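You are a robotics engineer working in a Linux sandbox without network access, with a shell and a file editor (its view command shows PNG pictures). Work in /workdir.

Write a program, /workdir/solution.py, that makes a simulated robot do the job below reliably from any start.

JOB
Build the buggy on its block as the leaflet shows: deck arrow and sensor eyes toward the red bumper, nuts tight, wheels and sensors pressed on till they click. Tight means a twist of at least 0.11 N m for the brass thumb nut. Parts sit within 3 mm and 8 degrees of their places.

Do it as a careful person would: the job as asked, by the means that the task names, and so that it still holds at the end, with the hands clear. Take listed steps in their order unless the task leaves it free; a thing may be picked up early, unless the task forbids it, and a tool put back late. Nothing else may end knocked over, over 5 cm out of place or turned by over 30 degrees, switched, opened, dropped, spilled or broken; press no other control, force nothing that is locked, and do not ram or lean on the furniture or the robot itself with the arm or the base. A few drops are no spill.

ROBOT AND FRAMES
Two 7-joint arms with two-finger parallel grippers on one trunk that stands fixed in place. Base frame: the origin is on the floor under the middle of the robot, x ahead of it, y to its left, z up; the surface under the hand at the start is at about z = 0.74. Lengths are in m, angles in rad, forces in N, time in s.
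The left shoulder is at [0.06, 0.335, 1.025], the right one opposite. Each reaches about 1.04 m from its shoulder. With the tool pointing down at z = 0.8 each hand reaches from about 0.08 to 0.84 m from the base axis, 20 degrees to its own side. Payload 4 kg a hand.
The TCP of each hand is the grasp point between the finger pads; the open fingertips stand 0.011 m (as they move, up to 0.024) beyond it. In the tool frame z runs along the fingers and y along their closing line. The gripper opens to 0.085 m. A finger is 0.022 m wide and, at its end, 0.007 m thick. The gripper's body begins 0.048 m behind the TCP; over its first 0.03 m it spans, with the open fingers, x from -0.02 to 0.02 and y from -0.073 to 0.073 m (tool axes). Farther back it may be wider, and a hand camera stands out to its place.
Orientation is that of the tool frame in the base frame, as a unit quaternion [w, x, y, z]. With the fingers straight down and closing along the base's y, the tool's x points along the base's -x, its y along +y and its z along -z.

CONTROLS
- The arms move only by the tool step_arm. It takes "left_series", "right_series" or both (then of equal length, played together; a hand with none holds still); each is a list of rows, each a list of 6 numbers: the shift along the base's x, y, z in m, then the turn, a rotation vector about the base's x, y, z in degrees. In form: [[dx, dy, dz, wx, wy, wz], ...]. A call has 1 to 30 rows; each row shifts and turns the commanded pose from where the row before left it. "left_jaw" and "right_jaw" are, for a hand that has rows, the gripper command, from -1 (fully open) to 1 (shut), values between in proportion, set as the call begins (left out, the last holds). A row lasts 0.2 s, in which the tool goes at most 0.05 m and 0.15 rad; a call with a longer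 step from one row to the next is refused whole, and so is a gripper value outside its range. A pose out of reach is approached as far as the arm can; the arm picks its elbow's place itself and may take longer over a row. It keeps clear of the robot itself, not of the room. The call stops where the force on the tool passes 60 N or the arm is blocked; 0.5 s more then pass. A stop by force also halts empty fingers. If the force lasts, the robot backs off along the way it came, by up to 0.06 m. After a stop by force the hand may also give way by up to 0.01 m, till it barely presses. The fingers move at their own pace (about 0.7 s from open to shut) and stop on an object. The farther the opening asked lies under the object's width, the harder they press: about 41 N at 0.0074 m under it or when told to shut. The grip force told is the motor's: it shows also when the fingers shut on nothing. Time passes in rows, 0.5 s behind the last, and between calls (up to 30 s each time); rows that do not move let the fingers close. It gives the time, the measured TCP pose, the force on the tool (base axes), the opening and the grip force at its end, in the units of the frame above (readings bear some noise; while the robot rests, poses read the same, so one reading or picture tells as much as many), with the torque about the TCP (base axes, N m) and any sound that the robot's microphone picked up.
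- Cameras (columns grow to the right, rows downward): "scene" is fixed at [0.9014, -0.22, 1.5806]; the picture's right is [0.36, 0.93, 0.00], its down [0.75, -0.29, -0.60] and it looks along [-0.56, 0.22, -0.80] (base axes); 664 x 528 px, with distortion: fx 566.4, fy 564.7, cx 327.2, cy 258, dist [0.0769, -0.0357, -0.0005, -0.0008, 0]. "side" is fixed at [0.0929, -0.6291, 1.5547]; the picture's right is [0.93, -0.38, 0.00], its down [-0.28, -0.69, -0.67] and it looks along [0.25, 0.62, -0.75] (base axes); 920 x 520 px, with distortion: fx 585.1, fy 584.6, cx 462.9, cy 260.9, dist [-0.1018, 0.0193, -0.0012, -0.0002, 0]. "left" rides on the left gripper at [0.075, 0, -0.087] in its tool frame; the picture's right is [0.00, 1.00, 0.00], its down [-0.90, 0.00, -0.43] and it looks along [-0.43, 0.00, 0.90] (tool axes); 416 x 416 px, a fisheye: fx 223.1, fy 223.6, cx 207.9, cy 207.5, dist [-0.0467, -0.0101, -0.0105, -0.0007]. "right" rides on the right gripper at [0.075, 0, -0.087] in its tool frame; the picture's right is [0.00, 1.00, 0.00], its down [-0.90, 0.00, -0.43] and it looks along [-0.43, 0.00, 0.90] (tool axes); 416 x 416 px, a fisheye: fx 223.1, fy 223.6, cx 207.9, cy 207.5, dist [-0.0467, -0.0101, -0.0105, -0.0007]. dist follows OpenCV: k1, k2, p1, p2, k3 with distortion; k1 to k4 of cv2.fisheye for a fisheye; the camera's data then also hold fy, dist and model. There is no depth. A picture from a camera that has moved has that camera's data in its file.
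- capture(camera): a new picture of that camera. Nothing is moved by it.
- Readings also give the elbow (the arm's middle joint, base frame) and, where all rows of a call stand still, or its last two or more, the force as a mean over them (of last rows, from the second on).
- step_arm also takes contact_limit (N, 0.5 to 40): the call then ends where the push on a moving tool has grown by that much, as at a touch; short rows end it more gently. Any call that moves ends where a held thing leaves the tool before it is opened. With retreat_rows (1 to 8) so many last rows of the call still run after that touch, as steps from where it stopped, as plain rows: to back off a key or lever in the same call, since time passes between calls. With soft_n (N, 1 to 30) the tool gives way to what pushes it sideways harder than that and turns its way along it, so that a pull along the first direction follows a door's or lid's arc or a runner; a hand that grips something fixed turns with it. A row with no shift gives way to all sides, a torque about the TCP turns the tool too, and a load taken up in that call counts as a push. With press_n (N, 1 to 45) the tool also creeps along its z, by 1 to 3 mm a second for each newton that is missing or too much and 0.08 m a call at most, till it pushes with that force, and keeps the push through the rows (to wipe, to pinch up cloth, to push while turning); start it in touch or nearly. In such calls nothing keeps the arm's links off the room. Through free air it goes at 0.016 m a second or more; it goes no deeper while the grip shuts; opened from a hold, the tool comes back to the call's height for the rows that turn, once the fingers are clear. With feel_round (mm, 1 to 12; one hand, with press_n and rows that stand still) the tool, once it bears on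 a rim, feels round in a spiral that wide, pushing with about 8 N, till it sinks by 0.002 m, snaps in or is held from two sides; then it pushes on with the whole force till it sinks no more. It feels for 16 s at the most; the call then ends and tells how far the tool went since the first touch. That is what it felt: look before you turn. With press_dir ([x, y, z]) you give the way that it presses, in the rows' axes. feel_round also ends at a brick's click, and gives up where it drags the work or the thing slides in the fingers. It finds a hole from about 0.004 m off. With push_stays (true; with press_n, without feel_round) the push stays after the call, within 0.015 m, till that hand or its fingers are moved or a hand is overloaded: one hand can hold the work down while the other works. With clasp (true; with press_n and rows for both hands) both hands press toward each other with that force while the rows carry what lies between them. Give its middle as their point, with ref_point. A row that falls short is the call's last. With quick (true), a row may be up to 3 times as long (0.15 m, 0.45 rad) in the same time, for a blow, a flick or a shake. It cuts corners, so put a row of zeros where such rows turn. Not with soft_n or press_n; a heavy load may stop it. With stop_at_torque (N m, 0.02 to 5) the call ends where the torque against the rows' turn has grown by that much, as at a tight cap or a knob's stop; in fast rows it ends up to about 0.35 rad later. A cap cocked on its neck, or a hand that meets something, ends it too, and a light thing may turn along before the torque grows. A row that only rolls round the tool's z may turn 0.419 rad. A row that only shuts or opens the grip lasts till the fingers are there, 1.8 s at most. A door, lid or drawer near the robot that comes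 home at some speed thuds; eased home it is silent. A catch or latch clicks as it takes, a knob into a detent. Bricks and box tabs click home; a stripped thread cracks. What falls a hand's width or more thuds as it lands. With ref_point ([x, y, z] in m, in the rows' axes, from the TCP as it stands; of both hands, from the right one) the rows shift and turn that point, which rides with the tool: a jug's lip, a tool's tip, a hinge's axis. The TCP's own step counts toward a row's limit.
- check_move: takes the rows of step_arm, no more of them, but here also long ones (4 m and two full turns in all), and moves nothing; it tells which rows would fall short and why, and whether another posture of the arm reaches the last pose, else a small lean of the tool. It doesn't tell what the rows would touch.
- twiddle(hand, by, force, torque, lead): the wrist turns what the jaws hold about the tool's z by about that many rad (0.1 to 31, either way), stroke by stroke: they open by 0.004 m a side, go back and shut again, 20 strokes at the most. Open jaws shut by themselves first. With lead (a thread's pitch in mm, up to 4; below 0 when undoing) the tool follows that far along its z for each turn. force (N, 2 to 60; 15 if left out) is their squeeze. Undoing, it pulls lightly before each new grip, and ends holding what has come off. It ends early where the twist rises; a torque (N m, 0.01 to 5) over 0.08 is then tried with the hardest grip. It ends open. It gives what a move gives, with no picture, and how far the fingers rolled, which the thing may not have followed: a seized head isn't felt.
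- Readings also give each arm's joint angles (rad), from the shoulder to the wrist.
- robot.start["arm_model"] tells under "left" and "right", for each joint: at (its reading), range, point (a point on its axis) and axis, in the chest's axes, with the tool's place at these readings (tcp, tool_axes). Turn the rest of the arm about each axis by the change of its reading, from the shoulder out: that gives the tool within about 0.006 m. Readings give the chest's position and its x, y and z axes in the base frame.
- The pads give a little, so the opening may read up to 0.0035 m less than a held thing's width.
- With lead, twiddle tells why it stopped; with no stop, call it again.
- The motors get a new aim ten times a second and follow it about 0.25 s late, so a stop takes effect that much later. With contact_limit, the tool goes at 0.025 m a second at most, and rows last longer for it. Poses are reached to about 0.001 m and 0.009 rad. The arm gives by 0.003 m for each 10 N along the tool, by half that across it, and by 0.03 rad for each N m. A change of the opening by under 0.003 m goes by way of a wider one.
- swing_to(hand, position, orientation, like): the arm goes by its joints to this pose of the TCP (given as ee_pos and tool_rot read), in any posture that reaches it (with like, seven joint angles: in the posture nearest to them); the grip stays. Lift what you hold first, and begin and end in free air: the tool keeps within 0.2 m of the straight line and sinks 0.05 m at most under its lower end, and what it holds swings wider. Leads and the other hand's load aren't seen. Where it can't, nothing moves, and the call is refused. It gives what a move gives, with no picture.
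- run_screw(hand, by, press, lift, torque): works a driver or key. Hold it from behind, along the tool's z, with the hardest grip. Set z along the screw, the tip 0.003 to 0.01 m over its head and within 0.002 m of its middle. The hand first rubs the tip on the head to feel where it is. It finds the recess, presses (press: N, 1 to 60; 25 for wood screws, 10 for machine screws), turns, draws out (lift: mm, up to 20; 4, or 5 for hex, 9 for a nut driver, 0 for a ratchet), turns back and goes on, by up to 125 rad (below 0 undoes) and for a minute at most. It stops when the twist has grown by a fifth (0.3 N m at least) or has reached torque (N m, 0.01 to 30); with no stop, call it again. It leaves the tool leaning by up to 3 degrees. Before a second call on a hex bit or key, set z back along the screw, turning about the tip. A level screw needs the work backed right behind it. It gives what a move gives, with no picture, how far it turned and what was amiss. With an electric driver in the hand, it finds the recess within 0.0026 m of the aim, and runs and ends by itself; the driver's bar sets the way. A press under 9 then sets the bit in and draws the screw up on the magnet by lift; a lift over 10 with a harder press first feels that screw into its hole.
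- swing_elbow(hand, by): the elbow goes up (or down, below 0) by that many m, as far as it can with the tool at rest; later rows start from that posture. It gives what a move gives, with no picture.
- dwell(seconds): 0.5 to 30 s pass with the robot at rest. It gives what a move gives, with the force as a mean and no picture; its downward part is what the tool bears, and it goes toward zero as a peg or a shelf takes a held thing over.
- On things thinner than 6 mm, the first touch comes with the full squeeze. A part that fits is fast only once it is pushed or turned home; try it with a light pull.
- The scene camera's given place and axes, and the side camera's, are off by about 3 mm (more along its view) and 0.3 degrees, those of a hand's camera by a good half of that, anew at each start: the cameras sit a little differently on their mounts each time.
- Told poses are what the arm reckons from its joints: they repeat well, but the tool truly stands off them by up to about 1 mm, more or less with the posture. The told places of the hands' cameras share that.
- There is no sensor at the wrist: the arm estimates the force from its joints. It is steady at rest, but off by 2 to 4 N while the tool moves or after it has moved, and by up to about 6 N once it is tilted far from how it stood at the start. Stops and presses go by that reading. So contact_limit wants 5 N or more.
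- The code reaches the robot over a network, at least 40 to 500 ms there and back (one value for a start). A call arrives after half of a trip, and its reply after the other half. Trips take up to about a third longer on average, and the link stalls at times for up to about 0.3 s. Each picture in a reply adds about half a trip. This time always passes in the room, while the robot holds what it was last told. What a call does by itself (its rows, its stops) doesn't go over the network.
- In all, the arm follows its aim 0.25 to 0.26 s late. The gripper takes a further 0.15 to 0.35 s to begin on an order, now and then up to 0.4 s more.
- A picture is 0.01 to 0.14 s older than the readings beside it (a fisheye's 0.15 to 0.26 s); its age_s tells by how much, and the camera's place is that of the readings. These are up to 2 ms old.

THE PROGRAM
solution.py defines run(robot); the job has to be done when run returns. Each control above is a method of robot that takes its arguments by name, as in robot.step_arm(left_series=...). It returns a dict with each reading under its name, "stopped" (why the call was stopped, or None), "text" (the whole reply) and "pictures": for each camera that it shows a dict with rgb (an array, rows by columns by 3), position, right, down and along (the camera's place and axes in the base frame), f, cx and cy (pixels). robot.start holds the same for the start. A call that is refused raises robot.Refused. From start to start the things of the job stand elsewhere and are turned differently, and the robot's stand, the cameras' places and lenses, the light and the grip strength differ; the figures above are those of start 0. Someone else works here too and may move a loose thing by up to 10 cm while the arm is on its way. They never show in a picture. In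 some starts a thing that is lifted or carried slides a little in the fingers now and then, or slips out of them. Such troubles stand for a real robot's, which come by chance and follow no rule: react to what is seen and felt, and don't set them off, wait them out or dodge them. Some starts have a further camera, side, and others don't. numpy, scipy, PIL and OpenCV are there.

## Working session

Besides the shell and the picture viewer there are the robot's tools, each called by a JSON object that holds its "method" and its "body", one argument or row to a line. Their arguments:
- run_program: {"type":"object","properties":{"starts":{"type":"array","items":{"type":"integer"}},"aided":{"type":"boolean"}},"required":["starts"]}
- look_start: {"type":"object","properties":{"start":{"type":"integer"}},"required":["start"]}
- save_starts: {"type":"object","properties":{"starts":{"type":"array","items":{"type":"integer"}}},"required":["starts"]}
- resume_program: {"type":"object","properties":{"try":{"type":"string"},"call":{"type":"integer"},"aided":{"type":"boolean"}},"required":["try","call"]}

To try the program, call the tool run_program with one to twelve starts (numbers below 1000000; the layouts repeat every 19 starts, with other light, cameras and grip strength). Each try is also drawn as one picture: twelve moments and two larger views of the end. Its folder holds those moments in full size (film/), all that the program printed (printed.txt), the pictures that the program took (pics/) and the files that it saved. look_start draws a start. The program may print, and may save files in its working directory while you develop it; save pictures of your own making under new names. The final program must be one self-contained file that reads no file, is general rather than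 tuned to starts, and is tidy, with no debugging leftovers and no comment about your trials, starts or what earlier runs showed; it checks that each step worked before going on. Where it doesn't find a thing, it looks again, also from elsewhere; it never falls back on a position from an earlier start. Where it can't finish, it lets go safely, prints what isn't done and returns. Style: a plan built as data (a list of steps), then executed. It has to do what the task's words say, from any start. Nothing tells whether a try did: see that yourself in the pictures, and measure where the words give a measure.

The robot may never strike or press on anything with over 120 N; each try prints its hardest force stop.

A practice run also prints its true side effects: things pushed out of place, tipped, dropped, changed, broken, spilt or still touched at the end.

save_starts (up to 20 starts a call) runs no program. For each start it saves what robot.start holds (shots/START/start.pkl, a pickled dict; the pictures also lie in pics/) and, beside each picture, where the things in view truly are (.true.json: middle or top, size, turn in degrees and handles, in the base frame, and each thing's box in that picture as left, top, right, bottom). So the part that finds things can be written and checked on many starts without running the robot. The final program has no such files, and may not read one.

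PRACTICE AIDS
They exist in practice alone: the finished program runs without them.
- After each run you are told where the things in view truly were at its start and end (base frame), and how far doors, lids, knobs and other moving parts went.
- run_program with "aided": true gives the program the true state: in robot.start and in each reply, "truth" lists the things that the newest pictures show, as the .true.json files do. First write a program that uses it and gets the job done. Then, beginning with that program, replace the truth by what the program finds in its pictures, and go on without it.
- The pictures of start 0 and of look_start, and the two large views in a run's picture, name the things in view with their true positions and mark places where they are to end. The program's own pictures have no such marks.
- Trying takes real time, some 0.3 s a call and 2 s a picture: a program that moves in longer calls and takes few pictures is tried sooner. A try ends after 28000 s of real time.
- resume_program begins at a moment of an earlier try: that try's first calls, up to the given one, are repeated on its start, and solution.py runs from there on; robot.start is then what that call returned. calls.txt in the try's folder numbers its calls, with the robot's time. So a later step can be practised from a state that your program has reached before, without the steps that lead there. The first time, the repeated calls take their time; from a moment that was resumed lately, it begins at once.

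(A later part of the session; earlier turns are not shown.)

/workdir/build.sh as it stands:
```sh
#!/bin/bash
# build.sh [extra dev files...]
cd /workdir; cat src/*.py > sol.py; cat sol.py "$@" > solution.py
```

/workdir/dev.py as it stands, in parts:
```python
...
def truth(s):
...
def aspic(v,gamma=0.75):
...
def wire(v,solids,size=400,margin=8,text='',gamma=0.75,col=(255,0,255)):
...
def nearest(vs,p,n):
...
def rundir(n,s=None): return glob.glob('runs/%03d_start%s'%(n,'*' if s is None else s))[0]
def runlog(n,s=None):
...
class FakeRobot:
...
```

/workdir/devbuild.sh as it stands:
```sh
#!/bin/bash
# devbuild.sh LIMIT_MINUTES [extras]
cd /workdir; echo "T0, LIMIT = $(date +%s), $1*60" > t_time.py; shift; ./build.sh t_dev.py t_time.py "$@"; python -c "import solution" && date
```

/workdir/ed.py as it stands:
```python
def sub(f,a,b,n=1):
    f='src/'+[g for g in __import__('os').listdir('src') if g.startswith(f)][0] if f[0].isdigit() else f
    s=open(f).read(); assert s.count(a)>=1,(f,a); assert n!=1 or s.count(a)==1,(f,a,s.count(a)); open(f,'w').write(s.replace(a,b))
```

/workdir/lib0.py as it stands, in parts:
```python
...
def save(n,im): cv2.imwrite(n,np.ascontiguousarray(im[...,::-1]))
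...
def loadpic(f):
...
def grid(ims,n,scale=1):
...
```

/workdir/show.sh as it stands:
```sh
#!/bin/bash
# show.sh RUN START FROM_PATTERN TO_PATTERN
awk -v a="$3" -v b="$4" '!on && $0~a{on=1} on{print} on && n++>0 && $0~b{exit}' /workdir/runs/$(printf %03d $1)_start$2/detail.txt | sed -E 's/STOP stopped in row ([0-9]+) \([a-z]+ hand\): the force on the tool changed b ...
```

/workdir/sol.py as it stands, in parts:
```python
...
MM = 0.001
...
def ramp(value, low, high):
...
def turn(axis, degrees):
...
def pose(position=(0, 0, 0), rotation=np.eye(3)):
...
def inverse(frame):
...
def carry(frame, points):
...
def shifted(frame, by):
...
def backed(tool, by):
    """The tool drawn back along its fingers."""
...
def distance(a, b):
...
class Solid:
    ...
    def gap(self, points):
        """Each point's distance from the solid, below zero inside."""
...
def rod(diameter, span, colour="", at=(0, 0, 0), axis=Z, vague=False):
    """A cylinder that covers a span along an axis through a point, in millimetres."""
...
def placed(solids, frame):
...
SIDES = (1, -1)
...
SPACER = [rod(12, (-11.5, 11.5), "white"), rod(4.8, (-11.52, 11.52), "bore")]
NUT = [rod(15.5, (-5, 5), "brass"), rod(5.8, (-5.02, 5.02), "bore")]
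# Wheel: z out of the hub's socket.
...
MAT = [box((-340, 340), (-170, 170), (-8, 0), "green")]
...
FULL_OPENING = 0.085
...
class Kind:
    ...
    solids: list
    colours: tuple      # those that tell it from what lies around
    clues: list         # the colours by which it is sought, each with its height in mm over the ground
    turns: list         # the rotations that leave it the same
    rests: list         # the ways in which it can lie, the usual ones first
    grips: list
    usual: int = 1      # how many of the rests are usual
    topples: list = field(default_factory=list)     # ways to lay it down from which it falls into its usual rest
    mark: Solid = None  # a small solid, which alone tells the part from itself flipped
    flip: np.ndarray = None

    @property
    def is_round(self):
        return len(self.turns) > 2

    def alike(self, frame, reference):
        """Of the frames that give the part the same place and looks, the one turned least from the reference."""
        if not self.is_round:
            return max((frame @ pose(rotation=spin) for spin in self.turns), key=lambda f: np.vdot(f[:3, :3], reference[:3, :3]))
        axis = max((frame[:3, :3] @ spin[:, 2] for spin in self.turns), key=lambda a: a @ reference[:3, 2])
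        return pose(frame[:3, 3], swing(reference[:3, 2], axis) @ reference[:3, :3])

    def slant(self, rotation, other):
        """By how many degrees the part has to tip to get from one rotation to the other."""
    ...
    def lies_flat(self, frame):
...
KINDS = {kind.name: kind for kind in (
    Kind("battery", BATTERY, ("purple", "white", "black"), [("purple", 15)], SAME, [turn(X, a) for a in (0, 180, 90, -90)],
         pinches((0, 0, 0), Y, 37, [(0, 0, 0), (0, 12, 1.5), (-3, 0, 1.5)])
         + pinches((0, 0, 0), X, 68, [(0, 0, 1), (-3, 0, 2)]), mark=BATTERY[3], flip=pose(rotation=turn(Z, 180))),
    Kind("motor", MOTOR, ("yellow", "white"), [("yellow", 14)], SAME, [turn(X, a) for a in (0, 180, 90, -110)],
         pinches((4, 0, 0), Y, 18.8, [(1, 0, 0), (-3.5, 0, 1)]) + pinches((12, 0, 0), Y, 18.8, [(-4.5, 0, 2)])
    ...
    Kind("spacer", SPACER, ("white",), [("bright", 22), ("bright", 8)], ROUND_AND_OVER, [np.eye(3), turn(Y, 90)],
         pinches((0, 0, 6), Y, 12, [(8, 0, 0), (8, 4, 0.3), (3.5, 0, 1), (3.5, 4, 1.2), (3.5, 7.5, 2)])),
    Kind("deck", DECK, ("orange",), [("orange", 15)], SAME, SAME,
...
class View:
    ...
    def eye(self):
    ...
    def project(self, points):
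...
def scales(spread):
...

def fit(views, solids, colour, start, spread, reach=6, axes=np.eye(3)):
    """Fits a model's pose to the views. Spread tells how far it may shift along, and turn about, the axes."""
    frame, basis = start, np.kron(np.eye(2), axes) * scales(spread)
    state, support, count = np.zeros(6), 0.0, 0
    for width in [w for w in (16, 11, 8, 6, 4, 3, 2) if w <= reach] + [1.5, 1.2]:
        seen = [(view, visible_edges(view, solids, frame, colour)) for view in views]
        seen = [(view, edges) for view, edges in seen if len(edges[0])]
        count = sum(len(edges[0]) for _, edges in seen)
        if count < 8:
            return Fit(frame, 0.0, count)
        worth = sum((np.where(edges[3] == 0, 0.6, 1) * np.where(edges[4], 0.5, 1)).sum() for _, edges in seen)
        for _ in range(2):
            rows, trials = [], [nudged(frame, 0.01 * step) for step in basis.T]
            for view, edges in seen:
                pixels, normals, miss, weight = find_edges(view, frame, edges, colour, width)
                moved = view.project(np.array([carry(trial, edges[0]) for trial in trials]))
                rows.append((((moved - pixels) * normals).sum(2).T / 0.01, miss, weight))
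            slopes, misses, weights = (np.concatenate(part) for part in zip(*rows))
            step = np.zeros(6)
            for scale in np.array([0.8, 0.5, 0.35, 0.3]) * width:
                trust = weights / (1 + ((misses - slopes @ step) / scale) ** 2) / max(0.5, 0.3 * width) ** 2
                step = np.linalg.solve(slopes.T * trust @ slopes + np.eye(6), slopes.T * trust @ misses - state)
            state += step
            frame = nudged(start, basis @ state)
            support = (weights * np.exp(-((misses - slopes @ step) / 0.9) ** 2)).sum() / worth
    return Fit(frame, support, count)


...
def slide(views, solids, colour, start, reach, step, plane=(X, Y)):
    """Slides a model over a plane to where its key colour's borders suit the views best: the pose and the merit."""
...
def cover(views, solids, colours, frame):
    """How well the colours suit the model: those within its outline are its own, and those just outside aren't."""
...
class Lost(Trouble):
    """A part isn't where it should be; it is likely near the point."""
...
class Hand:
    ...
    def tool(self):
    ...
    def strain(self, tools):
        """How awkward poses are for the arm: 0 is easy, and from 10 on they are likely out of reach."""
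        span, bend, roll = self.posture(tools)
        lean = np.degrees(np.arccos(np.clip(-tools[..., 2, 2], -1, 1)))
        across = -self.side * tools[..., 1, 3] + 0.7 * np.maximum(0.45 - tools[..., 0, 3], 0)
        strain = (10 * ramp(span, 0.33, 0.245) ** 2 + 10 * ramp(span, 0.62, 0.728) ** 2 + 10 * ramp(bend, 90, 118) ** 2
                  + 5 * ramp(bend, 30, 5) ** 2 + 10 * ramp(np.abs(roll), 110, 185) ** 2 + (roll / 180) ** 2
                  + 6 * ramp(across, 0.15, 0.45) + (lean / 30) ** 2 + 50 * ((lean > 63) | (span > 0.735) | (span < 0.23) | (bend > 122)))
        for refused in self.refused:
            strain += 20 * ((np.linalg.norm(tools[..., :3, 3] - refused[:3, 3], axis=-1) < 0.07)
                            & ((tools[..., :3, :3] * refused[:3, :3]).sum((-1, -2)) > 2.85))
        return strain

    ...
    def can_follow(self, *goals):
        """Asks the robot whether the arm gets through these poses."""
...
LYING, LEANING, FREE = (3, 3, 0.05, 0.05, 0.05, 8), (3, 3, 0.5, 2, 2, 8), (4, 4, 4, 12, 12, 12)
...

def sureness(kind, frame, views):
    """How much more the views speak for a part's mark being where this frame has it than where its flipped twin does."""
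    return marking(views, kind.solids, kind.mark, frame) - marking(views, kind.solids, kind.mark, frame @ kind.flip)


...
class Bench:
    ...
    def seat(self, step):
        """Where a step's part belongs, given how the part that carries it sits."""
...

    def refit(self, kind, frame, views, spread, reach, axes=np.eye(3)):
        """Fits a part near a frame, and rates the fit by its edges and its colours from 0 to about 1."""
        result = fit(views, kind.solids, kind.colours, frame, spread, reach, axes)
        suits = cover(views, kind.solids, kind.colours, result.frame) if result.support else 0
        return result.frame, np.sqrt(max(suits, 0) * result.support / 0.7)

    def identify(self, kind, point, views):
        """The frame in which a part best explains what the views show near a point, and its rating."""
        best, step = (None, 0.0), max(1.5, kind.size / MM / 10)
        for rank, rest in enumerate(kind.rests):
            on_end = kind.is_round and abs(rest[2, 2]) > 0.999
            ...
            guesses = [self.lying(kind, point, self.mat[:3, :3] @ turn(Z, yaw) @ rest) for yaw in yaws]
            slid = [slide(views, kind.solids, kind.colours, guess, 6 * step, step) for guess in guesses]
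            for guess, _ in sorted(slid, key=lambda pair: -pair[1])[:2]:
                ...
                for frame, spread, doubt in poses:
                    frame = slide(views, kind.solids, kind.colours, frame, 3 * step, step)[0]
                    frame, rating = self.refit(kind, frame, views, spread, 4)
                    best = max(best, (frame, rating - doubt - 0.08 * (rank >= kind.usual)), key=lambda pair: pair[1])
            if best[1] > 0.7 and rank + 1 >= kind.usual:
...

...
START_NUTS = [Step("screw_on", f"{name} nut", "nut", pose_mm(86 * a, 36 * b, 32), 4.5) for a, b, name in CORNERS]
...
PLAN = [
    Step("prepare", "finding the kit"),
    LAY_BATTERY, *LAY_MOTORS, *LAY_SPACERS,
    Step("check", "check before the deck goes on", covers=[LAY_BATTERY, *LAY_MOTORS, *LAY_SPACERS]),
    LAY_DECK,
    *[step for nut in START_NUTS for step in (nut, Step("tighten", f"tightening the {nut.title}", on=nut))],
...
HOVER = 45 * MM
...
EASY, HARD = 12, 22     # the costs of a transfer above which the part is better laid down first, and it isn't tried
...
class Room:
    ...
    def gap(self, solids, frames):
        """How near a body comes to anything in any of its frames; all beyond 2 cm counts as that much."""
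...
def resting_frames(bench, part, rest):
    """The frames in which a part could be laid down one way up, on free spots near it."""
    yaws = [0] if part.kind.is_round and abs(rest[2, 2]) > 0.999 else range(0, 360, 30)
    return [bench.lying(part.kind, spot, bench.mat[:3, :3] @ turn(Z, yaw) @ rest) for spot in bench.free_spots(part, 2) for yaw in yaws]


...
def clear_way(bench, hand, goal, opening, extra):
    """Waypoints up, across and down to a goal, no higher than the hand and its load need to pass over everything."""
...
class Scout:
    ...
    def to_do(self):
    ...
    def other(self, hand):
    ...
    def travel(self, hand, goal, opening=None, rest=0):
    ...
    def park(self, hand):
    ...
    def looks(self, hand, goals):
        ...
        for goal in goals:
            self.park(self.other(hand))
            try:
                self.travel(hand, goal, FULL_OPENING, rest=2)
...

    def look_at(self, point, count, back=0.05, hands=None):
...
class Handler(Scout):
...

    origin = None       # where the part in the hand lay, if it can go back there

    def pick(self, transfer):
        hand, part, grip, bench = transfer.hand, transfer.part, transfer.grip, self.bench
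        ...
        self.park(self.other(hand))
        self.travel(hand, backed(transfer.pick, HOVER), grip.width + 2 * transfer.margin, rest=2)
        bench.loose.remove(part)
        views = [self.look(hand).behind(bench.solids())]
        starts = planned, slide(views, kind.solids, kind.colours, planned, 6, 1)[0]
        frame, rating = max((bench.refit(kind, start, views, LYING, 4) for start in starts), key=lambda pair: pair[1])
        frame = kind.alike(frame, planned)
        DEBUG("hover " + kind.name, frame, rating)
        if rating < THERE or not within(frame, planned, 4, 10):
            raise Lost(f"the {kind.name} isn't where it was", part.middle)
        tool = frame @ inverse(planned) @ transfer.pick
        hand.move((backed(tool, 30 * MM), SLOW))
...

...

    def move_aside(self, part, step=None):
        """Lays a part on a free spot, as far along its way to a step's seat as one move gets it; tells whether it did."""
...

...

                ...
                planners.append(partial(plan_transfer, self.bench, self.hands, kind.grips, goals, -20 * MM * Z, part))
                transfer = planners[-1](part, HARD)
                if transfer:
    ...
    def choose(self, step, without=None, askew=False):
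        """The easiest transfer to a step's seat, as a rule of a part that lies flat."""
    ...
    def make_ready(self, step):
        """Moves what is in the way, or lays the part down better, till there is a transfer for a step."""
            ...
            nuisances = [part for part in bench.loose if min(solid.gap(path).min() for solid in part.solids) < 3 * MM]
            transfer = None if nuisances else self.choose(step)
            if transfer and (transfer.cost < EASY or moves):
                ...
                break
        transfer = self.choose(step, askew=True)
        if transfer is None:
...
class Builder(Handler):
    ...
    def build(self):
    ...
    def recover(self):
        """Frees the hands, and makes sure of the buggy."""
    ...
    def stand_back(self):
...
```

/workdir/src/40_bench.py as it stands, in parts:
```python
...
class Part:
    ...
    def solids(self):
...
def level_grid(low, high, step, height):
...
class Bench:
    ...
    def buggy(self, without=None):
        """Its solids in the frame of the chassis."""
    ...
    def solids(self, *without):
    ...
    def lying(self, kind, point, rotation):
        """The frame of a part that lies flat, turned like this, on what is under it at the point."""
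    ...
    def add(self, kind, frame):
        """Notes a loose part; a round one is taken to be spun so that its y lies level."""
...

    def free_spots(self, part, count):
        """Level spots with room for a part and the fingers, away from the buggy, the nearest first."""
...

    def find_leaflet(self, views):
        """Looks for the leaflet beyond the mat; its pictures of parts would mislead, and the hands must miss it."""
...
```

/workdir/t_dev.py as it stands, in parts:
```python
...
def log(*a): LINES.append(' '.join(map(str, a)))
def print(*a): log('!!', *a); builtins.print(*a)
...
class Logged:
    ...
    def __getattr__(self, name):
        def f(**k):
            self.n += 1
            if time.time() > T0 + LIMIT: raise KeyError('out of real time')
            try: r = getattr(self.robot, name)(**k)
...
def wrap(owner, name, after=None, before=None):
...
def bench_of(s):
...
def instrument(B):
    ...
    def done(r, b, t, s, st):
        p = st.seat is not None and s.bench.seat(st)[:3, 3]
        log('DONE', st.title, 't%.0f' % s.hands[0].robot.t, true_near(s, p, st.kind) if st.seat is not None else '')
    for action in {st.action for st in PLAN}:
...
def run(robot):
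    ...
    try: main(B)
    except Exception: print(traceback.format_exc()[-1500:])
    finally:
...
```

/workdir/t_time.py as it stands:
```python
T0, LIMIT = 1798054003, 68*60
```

```bash
cd /workdir && python - <<'EOF'
from ed import sub
import re
sub('10','''NUT = [rod(15.5''','''LIT_SPACER = SPACER + [rod(12, (11.5 * end, 11.51 * end), "bright") for end in SIDES]
NUT = [rod(15.5''')
sub('10','''    mark: Solid = None''','''    lit: list = None    # a second model, to know it by the faces that the light from above makes bright
    mark: Solid = None''')
sub('10','''    def alike(self, frame, reference):''','''    @property
    def looks(self):
        return [(self.solids, self.colours)] + [(self.lit, ("bright",))] * bool(self.lit)

    def alike(self, frame, reference):''')
sub('10','''(3.5, 4, 1.2), (3.5, 7.5, 2)])),''','''(3.5, 4, 1.2), (3.5, 7.5, 2)]), lit=LIT_SPACER),''')
s=open('src/40_bench.py').read()
s=s.replace('slide(views, kind.solids, kind.colours, ','slide_part(kind, views, ')
a=s.index('    def refit('); b=s.index('    def identify(')
s=s[:a]+s[b:]
s=s.replace('self.refit(','refit(')
s=s.replace('''def sureness(''','''def best_of(pairs):
    return max(pairs, key=lambda pair: pair[1])


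def slide_part(kind, views, *search):
    return best_of(slide(views, solids, colours, *search) for solids, colours in kind.looks)


def refit(kind, frame, views, spread, reach):
    """Fits a part near a frame, and rates the fit by its edges and its colours from 0 to about 1."""
    def rated(solids, colours):
        result = fit(views, solids, colours, frame, spread, reach)
        suits = cover(views, solids, colours, result.frame) if result.support else 0
        return result.frame, np.sqrt(max(suits, 0) * result.support / 0.7)

    return best_of(rated(*look) for look in kind.looks)


def sureness(''')
s=s.replace('best = max(best, (frame, rating - doubt - 0.08 * (rank >= kind.usual)), key=lambda pair: pair[1])','best = best_of([best, (frame, rating - doubt - 0.08 * (rank >= kind.usual))])')
s=s.replace('best = max(best, refit(kind, start, views, FREE, 8), key=lambda pair: pair[1])','best = best_of([best, refit(kind, start, views, FREE, 8)])')
s=re.sub(r'max\(\((slide\(.*)\),\n\s+key=lambda pair: pair\[1\]\)',r'best_of(\1)',s)
open('src/40_bench.py','w').write(s)
sub('60','''        starts = planned, slide(views, kind.solids, kind.colours, planned, 6, 1)[0]
        frame, rating = max((bench.refit(kind, start, views, LYING, 4) for start in starts), key=lambda pair: pair[1])
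''','''        starts = planned, slide_part(kind, views, planned, 6, 1)[0]
        frame, rating = best_of(refit(kind, start, views, LYING, 4) for start in starts)
''')
sub('60','''            raise Lost(f"the {kind.name} isn't where it was", part.middle)
''','''            doubted, self.doubted, frame = self.doubted, planned, planned
            if doubted is None or distance(doubted, planned) > 4 * MM:
                raise Lost(f"the {kind.name} isn't where it was", part.middle)
''')
sub('60','''    origin = None       # where the part in the hand lay, if it can go back there
''','''    origin = None       # where the part in the hand lay, if it can go back there
    doubted = None      # where a part last didn't show from above; if a search finds it there again, that counts
''')
sub('20','def fit(views, solids, colour, start, spread, reach=6, axes=np.eye(3)):','def fit(views, solids, colour, start, spread, reach):')
sub('20','shift along, and turn about, the axes."""','shift along, and turn about, each axis."""')
sub('20','np.kron(np.eye(2), axes) * scales(spread)','np.diag(scales(spread))')
EOF
./build.sh; grep -n "key=lambda pair" sol.py | cut -c1-150; ./show.sh 15 11 'STEP 18' 'SKIP' | grep -E 'plan|check|look|!!' | cut -c1-330 | head -8;  grep -A1 'STEP 18' runs/015_start11/detail.txt | head -2 | cut -c100-; grep -h 'check:' runs/015_start{0,11}/detail.txt | cut -c1-300;  grep -A12 'STEP 18' runs/015_start0/detail.txt | grep -E 'plan'
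```

```text
969:    return max(pairs, key=lambda pair: pair[1])
1100:            for guess, _ in sorted(slid, key=lambda pair: -pair[1])[:2]:
1149:        return sorted((pair for pair in found if pair[1] > LIKELY), key=lambda pair: -pair[1])
1390:    return min(((hand, tool) for hand in hands for tool in tools), key=lambda pair: pair[0].strain(pair[1]) + 0.5 * pair[0].parked)
 plan nut (570.9 -290.0 747.5) yaw 2.4 tilt 89.8 0.0s None
 plan nut (570.9 -290.0 747.5) yaw 2.4 tilt 89.8 0.0s None
 plan nut (570.9 -290.0 747.5) yaw 2.4 tilt 89.8 2.7s None
 plan nut (570.9 -290.0 747.5) yaw 2.4 tilt 89.8 7.1s right cost 7.8 grip 3.0 m5 pick [573. -289.9 770. ] y-178 l[1. -15.] place [582.2 -260. 770.5] y180 l[-0. -15.]
 #488 look 102 pick<move_aside<<genexpr> [561.5 -289.5 813.8] y-178 l[1. -15.]
 plan nut (580.2 -260.7 747.7) yaw -0.2 tilt 89.7 0.0s None
 plan nut (580.2 -260.7 747.7) yaw -0.2 tilt 89.7 4.0s left cost 18.8 grip 1.5 m5 pick [568.7 -260.6 767.3] y-0 l[-0. -30.] place [568.6 -260. 768. ] y180 l[-0. -30.]
 #499 check: left hand would fall short: row 24 (row 24: joint 4 at its end (1 is at the shoulder); short by 0.007 m and 0.017 rad; another posture of the arm reaches the last pose)


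  #409 check: left hand would fall short: row 17, 18 (row 17: the arm would meet the other arm; short by 0.017 m and 0.035 rad; another posture of the arm reaches the last pose)
  #410 check: left hand would fall short: row 11 (row 11: joint 6 at its end (1 is at the shoulder); short by 0.01 m and 0.017 rad; another posture of the arm reaches the last pose)
  #411 check: left hand would fall short: row 17, 18 (row 17: the arm would meet the other arm; short by 0.015 m and 0.017 rad; another posture of the arm reaches the last pose)
  #499 check: left hand would fall short: row 24 (row 24: joint 4 at its end (1 is at the shoulder); short by 0.007 m and 0.017 rad; another posture of the arm reaches the last pose)
 plan nut (243.8 -305.2 753.5) yaw -90.0 tilt 0.0 0.4s left cost 8.8 grip 0.0 m5 pick [ 243.8 -305.2  774.7] y105 l[0. 0.] place [408.9 116.8 828.7] y146 l[0. 0.]
 plan nut (243.8 -305.2 753.5) yaw -90.0 tilt 0.0 0.4s left cost 8.9 grip 0.0 m5 pick [ 243.8 -305.2  774.7] y135 l[0. 0.] place [408.9 116.8 828.7] y146 l[0. 0.]
 plan nut (243.8 -305.2 753.5) yaw -90.0 tilt 0.0 0.4s left cost 8.4 grip 0.0 m5 pick [ 243.8 -305.2  774.7] y75 l[0. 0.] place [408.9 116.8 828.7] y146 l[0. 0.]
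```

```bash
cd /workdir && grep -E '\? (close )?nut' runs/015_start11/detail.txt | head; cat > k1.py <<'EOF'
from dev import *
ims=[]
vs,S=runlog(15,11)
p=np.array([.5709,-.290,.7475])
for v in nearest(vs[:22],p,2)+[vs[102],vs[103]]:
    ims.append(wire(v,placed(NUT,pose(p,turn(Y,90))),300,50,str(v.n),.8))
vs,S=runlog(15,4)
for v in vs:
    if v.tag[0] in('looks',) and v.n>470: ims.append(cv2.resize(aspic(v)['rgb'],(300,300)))
save('v/a.png',grid(ims[:8],4))
EOF
python k1.py; ./show.sh 15 4 'STEP 21' 'STEP 22' | grep -E 'plan|\? [cwh]|!!|heard' | cut -c1-190
```

```text
    ? nut (360.0 -72.8 753.2) yaw -90.0 tilt 0.0 0.91
    ? nut (550.1 -99.0 753.2) yaw -90.0 tilt 0.0 0.71
    ? nut (233.9 -281.7 753.2) yaw -90.1 tilt 0.0 0.66
    ? nut (570.0 -288.5 747.9) yaw 55.0 tilt 90.0 0.32
    ? close nut (570.9 -290.0 747.5) yaw -87.3 tilt 89.8 0.58
 plan wheel (609.2 -202.3 778.1) yaw 0.0 tilt 90.0 1.5s right cost 3.7 grip 0.0 m5 pick [609.2 -200.6 784.5] y0 l[-15. -0.] place [605. -82.2 792.8] y-180 l[0. -0.]
 ? hover wheel (609.2 -203.1 778.1) yaw 0.0 tilt 90.0 0.68
!! front left wheel: the wheel slipped out of the fingers
 ? wheel (672.1 -132.2 757.5) yaw 95.1 tilt 164.2 0.53
 ? wheel (382.2 -294.8 778.1) yaw 6.9 tilt 90.0 0.24
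 ? close wheel (672.8 -131.9 759.3) yaw 92.5 tilt 158.5 0.65
 plan wheel (610.3 -297.8 778.1) yaw -178.6 tilt 90.0 0.9s right cost 3.4 grip 0.0 m5 pick [612.1 -297.7 784.4] y-179 l[-0. 15.] place [603.7 -85.7 791.8] y-4 l[29. -16.]
 ? hover wheel (610.0 -298.5 778.1) yaw -179.2 tilt 90.0 0.54
 #542 t1624 r n8 limit=6 -> [604.7 -87.5 792.9] w60.5 F[4.6 -0.2 -0.8] heard: snap
```

View /workdir/v/a.png

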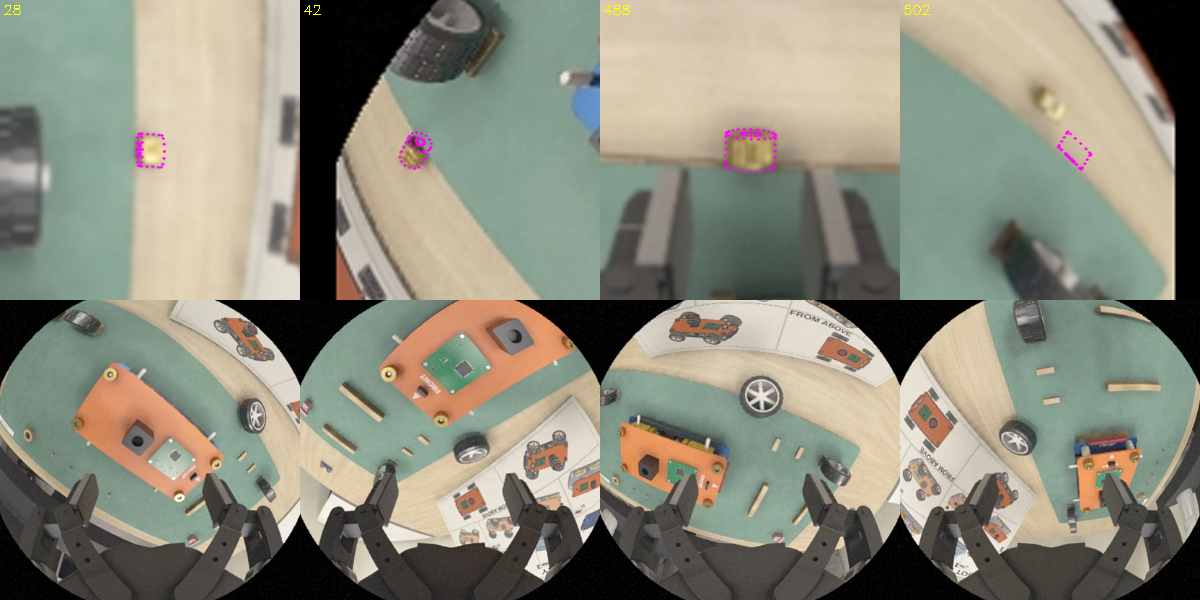

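```bash
cd /workdir && python - <<'EOF'
from ed import sub
s=open('src/40_bench.py').read()
a=s.index('    def free_spots'); b=s.index('    def find_leaflet')
s=s[:a]+'''    def free_spots(self, part):
        """Level spots with room for a part and the fingers: the nearest, and the roomiest on each side of the buggy."""
        size = part.kind.size
        points = level_grid((0.32, -0.5), (0.6, 0.42), 0.015, self.mat[2, 3] + 4 * MM).reshape(-1, 3)
        room = np.min([solid.gap(points) for solid in self.solids(part)], axis=0) - size
        on_mat, on_buggy = carry(inverse(self.mat), points), carry(inverse(self.chassis), points)
        past_rim = (np.abs(on_mat) - MAT[0].half)[:, :2].max(1)
        level = (np.abs(past_rim) > size + 4 * MM) & (past_rim < size + 0.05) & (on_mat[:, 1] > size - MAT[0].half[1])
        usable = level & (room > 20 * MM) & (np.abs(on_buggy[:, :2]) > np.array([0.12, 0.11]) + size).any(1)
        way = np.linalg.norm(points - part.middle, axis=1)
        cramp = np.linalg.norm(points[:, :2] - [0.45, -0.05], axis=1) / 6 - np.minimum(room, 0.08)
        choices = [(usable, way), (usable & (on_buggy[:, 0] > 0), cramp), (usable & (on_buggy[:, 0] < 0), cramp)]
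        return points[sorted({np.where(some, cost, np.inf).argmin() for some, cost in choices if some.any()})]

'''+s[b:]
open('src/40_bench.py','w').write(s)
sub('50','bench.free_spots(part, 2)','bench.free_spots(part)')
sub('50','on free spots near it."""','on free spots."""')
sub('30','+ 6 * ramp(across, 0.15, 0.45) +','+ 6 * ramp(across, 0.15, 0.45) + 6 * ramp(across, 0.35, 0.45) +')
sub('60','''    def move_aside(self''','''    def verified(self, plan):
        """The transfer that a plan gives, planned anew while the robot says that the arm can't follow it."""
        for _ in range(10):
            transfer = plan()
            if transfer is None:
                break
            hand, pick, place = transfer.hand, transfer.pick, transfer.place
            self.park(self.other(hand))
            there = clear_way(self.bench, hand, backed(pick, HOVER), FULL_OPENING, []) + [pick]
            onward = [shifted(end, 0.06 * Z) for end in (pick, place)] + [place]
            if not hand.can_follow(*there):
                hand.refused.append(pick)
            elif not hand.can_follow(*there, *onward):
                hand.refused.append(place)
            else:
                return transfer
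        return None

    def move_aside(self''')
sub('60','transfer = planners[-1](part, HARD)','transfer = self.verified(partial(planners[-1], part, HARD))')
sub('60','transfer = None if nuisances else self.choose(step)','transfer = None if nuisances else self.verified(partial(self.choose, step))')
sub('60','transfer = self.choose(step, askew=True)','transfer = self.verified(partial(self.choose, step, askew=True))')
sub('60','''        self.park(self.other(hand))
        self.travel(hand, backed(transfer.pick, HOVER)''','''        self.travel(hand, backed(transfer.pick, HOVER)''')
sub('t_dev.py',"raise KeyError('out of real time')","raise TimeoutError")
sub('t_dev.py',"    except Exception: print(","    except TimeoutError: print('out of real time')\n    except Exception: print(")
sub('t_dev.py',"log('DONE', st.title, 't%.0f' % s.hands[0].robot.t,","log('DONE', st.title, 't%.0f' % s.hands[0].robot.t, 'wall%.0f' % (time.time() - T0),")
EOF
cat > k3.py <<'EOF'
"""k3.py RUN START...: dry run of the whole plan from the surveyed state"""
from dev import *
import time,sys
class FB(Builder):
    def pick(s,tr): s.tr=tr; s.bench.loose.remove(tr.part)
    def find(s,n): pass
    def verified(s,plan): return plan()
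    def set_down(s,hand,tool):
        tr=s.tr; k=tr.part.kind; f=tool@inverse(tr.grip.tool); f=f if k.lies_flat(f) else s.bench.lying(k,f[:3,3],k.rests[0]); s.bench.add(k,f)
        s.out.append('[%s %s%.0f %s->%s]'%(k.name[:3],hand.name[0],tr.cost,(tr.pick[:2,3]*1000).round().astype(int).tolist(),(tool[:2,3]*1000).round().astype(int).tolist()))
def dry(run,n):
    S=pickle.load(open(rundir(run,n)+'/log.pkl','rb'))['states']; tag=[t for t in S if t!='s0' and t[0]=='s' and t!='s0+'][0]
    B=FB(FakeRobot(n%19),PLAN); B.bench=b=bench_of(S[tag]); B.out=[]
    for st in PLAN:
        if st.kind:
            t=time.time()
            try: tr=B.make_ready(st); r='%s%.0f'%(tr.hand.name[0],tr.cost); b.loose.remove(tr.part)
            except Trouble as e: r='FAIL'
            t=time.time()-t; b.mounted[st]=Part(KINDS[st.kind],st.seat); B.out.append(st.kind[:2]+':'+r+('(%.0fs)'%t if t>8 else ''))
    print(n,' '.join(B.out),flush=True)
if __name__=='__main__':
    for n in sys.argv[2:]: dry(int(sys.argv[1]),int(n))
EOF
./build.sh; python -c "
from dev import *
S=runlog(15,11)[1]; b=bench_of(S['s1']); print(carry(b.mat,[[0,-.17,0],[.34,0,0]]))"; (python k3.py 15 0 2 3 4 > k3a.txt 2>&1 &) ; python k3.py 15 11 5 8 13; cat k3a.txt
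```

```text
[[ 0.2251 -0.1192  0.7482]
 [ 0.3944 -0.4596  0.7482]]
11 ba:l4 mo:r1 mo:r1 mo:l1 mo:l1 sp:r0 sp:r0 sp:l0 sp:l1 de:r0 nu:r0 nu:r9(12s) nu:l11 [nut r6 [573, -290]->[410, 72]] [nut l4 [410, 81]->[579, -125]] nu:r2(90s) wh:r2 wh:r0 wh:l2 wh:l0 so:r12 sc:r0
5 ba:l1 mo:r2 mo:r1 mo:l1 mo:l1 sp:r0 sp:r0 sp:l0 [spa l10 [299, -173]->[481, 110]] sp:l0 de:r0 nu:r0 nu:r1 nu:r1 nu:r6 wh:r3 wh:r0 wh:l4 wh:l0 so:r8 sc:l0
8 ba:l3 mo:r1 mo:l1 mo:l1 mo:l1 sp:r0 sp:r0 sp:l0 sp:l0 de:r0 nu:r1 nu:r2 nu:l2 nu:r7 wh:r2 wh:r0 wh:l2 wh:l0 so:l8 sc:r0
13 [bat l2 [292, 228]->[540, 301]] ba:l1 mo:r1 mo:r1 mo:l1 mo:l1 sp:r0 sp:r1 sp:l1 sp:r1 de:r0 nu:r1(9s) nu:r1(9s) nu:r4 [nut r3 [563, -168]->[521, -262]] nu:r0(26s) wh:r2 wh:r0 wh:l2 wh:l0 so:r10 sc:l0
0 ba:r0 mo:l1 mo:l2 mo:l1 mo:l2 sp:l0 sp:l0 sp:l0 sp:r2 de:r0 nu:r0 nu:r0 nu:r0 [nut r6 [247, -304]->[444, -350]] nu:r1 wh:r2 wh:r0 wh:l2 wh:l0 [son r2 [588, -284]->[572, -356]] so:r9 sc:r1
2 [bat l1 [365, 305]->[581, 355]] ba:l0 mo:r1 mo:r1 mo:l2 mo:l1 sp:r2 sp:r1 sp:l2 sp:r1 de:r0 nu:r0 nu:r2 nu:r3 [nut r5 [680, -101]->[500, 111]] nu:l0 wh:r3 wh:r0 wh:l4 wh:l0 [son l4 [315, -204]->[494, 140]] so:l6(9s) sc:l1
3 ba:r0 mo:r2 mo:r1 mo:l1 mo:l1 sp:r1 sp:r1 sp:l1 sp:r2 de:r0 nu:r0 nu:r0 nu:r1 [nut r4 [314, -255]->[363, -186]] nu:r1(8s) wh:r3 wh:r0 wh:l4 wh:l0 so:r10 sc:l0
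4 ba:l2 mo:r2 mo:l1 mo:l1 mo:l1 sp:r0 sp:r1 sp:l0 sp:r0 de:r0 nu:r0 nu:l0 nu:r4 nu:r1 wh:r4 wh:r0 wh:l4 wh:l0 so:r10 sc:l1
```

```bash
cd /workdir && cat > k4.py <<'EOF'
from dev import *
ims=[]
for s in range(19):
    t=[q for q in truth(s) if 'deck' in q['name'] and 'spacer' not in q['name']][0]; d=np.array(t['centre'])
    mat=np.array([d[0]+.005,d[1]+.232,.74])
    p=loadpic(glob.glob('shots/%d/pics/*scene.png'%s)[0])
    out=[]
    for side in (1,-1):
        ys=np.arange(.35,.75,.01); P=np.array([[mat[0]+.05,mat[1]+side*y,.74] for y in ys]); px=lib0.project(p,P)
        ok=(px>=0).all(1)&(px<[663,527]).all(1); c=p['rgb'][np.clip(px[:,1],0,527).astype(int),np.clip(px[:,0],0,663).astype(int)].astype(float)
        wood=(c[:,0]>c[:,2]*1.12)&(c[:,0]>90)
        out.append(''.join('?' if not o else 'W' if w else '.' for o,w in zip(ok,wood)))
    print(s,mat[:2].round(2),*out)
EOF
python k4.py
```

```text
0 [0.4  0.03] WWWWWWWWWWWWWWWWWWWWWWWWWWWW???????????? WWWWWWWWWWWWWWWWWWWWWWWW????????????????
1 [ 0.5  -0.02] WWWW.WWWWWWWWWWWWWWWWWWWWWWWWW.......... WWWWWWWW????????????????????????????????
2 [ 0.5  -0.07] WWWWWWWWWWWWWWWWWWWWWWWWWWWWWWWWWWWWWWWW WWWWWWWWW???????????????????????????????
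3 [ 0.5  -0.07] WWWWWWWWWWWW???????????????????????????? WWWWWW...WWWWWWWWWWWWWWWWWWWWWW.........
4 [ 0.5  -0.02] WWWWWW.............????????????????????? WWWWWWWWWWWWWWWWWWWWWWWWWWWWWWWW..WW....
5 [ 0.5  -0.07] WWWWWWWWWWWWWWWWWWWWWWWWWWWWWWWWWWWWWWWW WWWWWWWWWWWWWWW?????????????????????????
6 [0.44 0.03] WWWWWWWWWWWWWWWWWWWWWWWWWWWWWWWWWWWWWWWW WWWWWWWW????????????????????????????????
7 [ 0.44 -0.02] WWWWWWWWWWWWWWWWWWWWWWWWWWWWWWWWWWWW.WWW WW??????????????????????????????????????
8 [ 0.44 -0.07] WWWWWWWWWWWWWWWWWWWWWWWWWWWWWWWWWWWWWWWW WWWWWWWWWWWWW???????????????????????????
9 [ 0.5  -0.17] WWWWWWWWWWWW..WWWWWW???????????????????? WWWWWWWWWWWWWWWWWWWWWWWWWWWWWWWWWWWWWWWW
10 [ 0.5  -0.12] .WWWWWWWWWWWWWWWWWWWWWWWWWWWWWWWWWWWWWWW WWWWWWWWW???????????????????????????????
11 [ 0.4  -0.12] WWWWWWWWWWW????????????????????????????? .WWWWWWWWWWWWWWWWWWWWWWWWWWWW...........
12 [ 0.44 -0.12] WWWWWWWWWWWW???????????????????????????? WWWWWWWWWWWWWWWWW.......................
13 [ 0.44 -0.12] WWWWWWWWWWWWWWW????????????????????????? WWWWWWW.W.WWWWWWWWWWWWWWWWWWWWWWWWWWWW.W
14 [ 0.5  -0.12] WWWWWWWWWWWW???????????????????????????? WWWWWWWWWWWWWWWWWW??????????????????????
15 [ 0.44 -0.12] WW..WWWWWWWWWWWWWW?????????????????????? WWWWWWWWWWWWWWWWWWWWWWWWWWWWWWWW.W.W....
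16 [ 0.44 -0.17] WWWWWWWWWWWWWWWWWWWWWWWWWWWWWWWWWWWWWWWW WWWWWWWWWWWW????????????????????????????
17 [ 0.4  -0.07] .WWWWWWWWWWWWWWWWWWWWWWWWWWW............ ..W?????????????????????????????????????
18 [ 0.44 -0.07] WWWWWWWWWWWWWWWWWWWWWWWWWWWWW........... WWWWWWWWWWWW????????????????????????????
```

```bash
cd /workdir && cat > t_main.py <<'EOF'
TRIES = 3
ORDER = [0, 6, 7, 8, 9, 11, 26, 27]
def main(B):
    first = [PLAN[i] for i in ORDER]
    B.plan = first + [s for s in PLAN if s not in first]
    class Stop(Exception): pass
    def guard(s, st):
        if st not in first: raise Stop
        if st.kind == 'sonar':
            for nut in START_NUTS: s.bench.mounted[nut] = Part(KINDS['nut'], nut.seat)
    for action in {st.action for st in PLAN}: wrap(Builder, action, None, guard)
    try:
        while B.to_do:
            B.build()
            if B.to_do:
                step = B.to_do[0]; print('SKIP', step.title); B.done.add(step); B.failures.clear()
                try: B.recover()
                except Trouble as e: print(e)
    except Stop:
        B.look_at(B.bench.seat(PLAN[26])[:3, 3], 3); B.look_at(B.bench.seat(PLAN[27])[:3, 3], 2)
    B.stand_back()
EOF
./devbuild.sh 36 t_main.py
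```

```text
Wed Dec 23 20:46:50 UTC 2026
```

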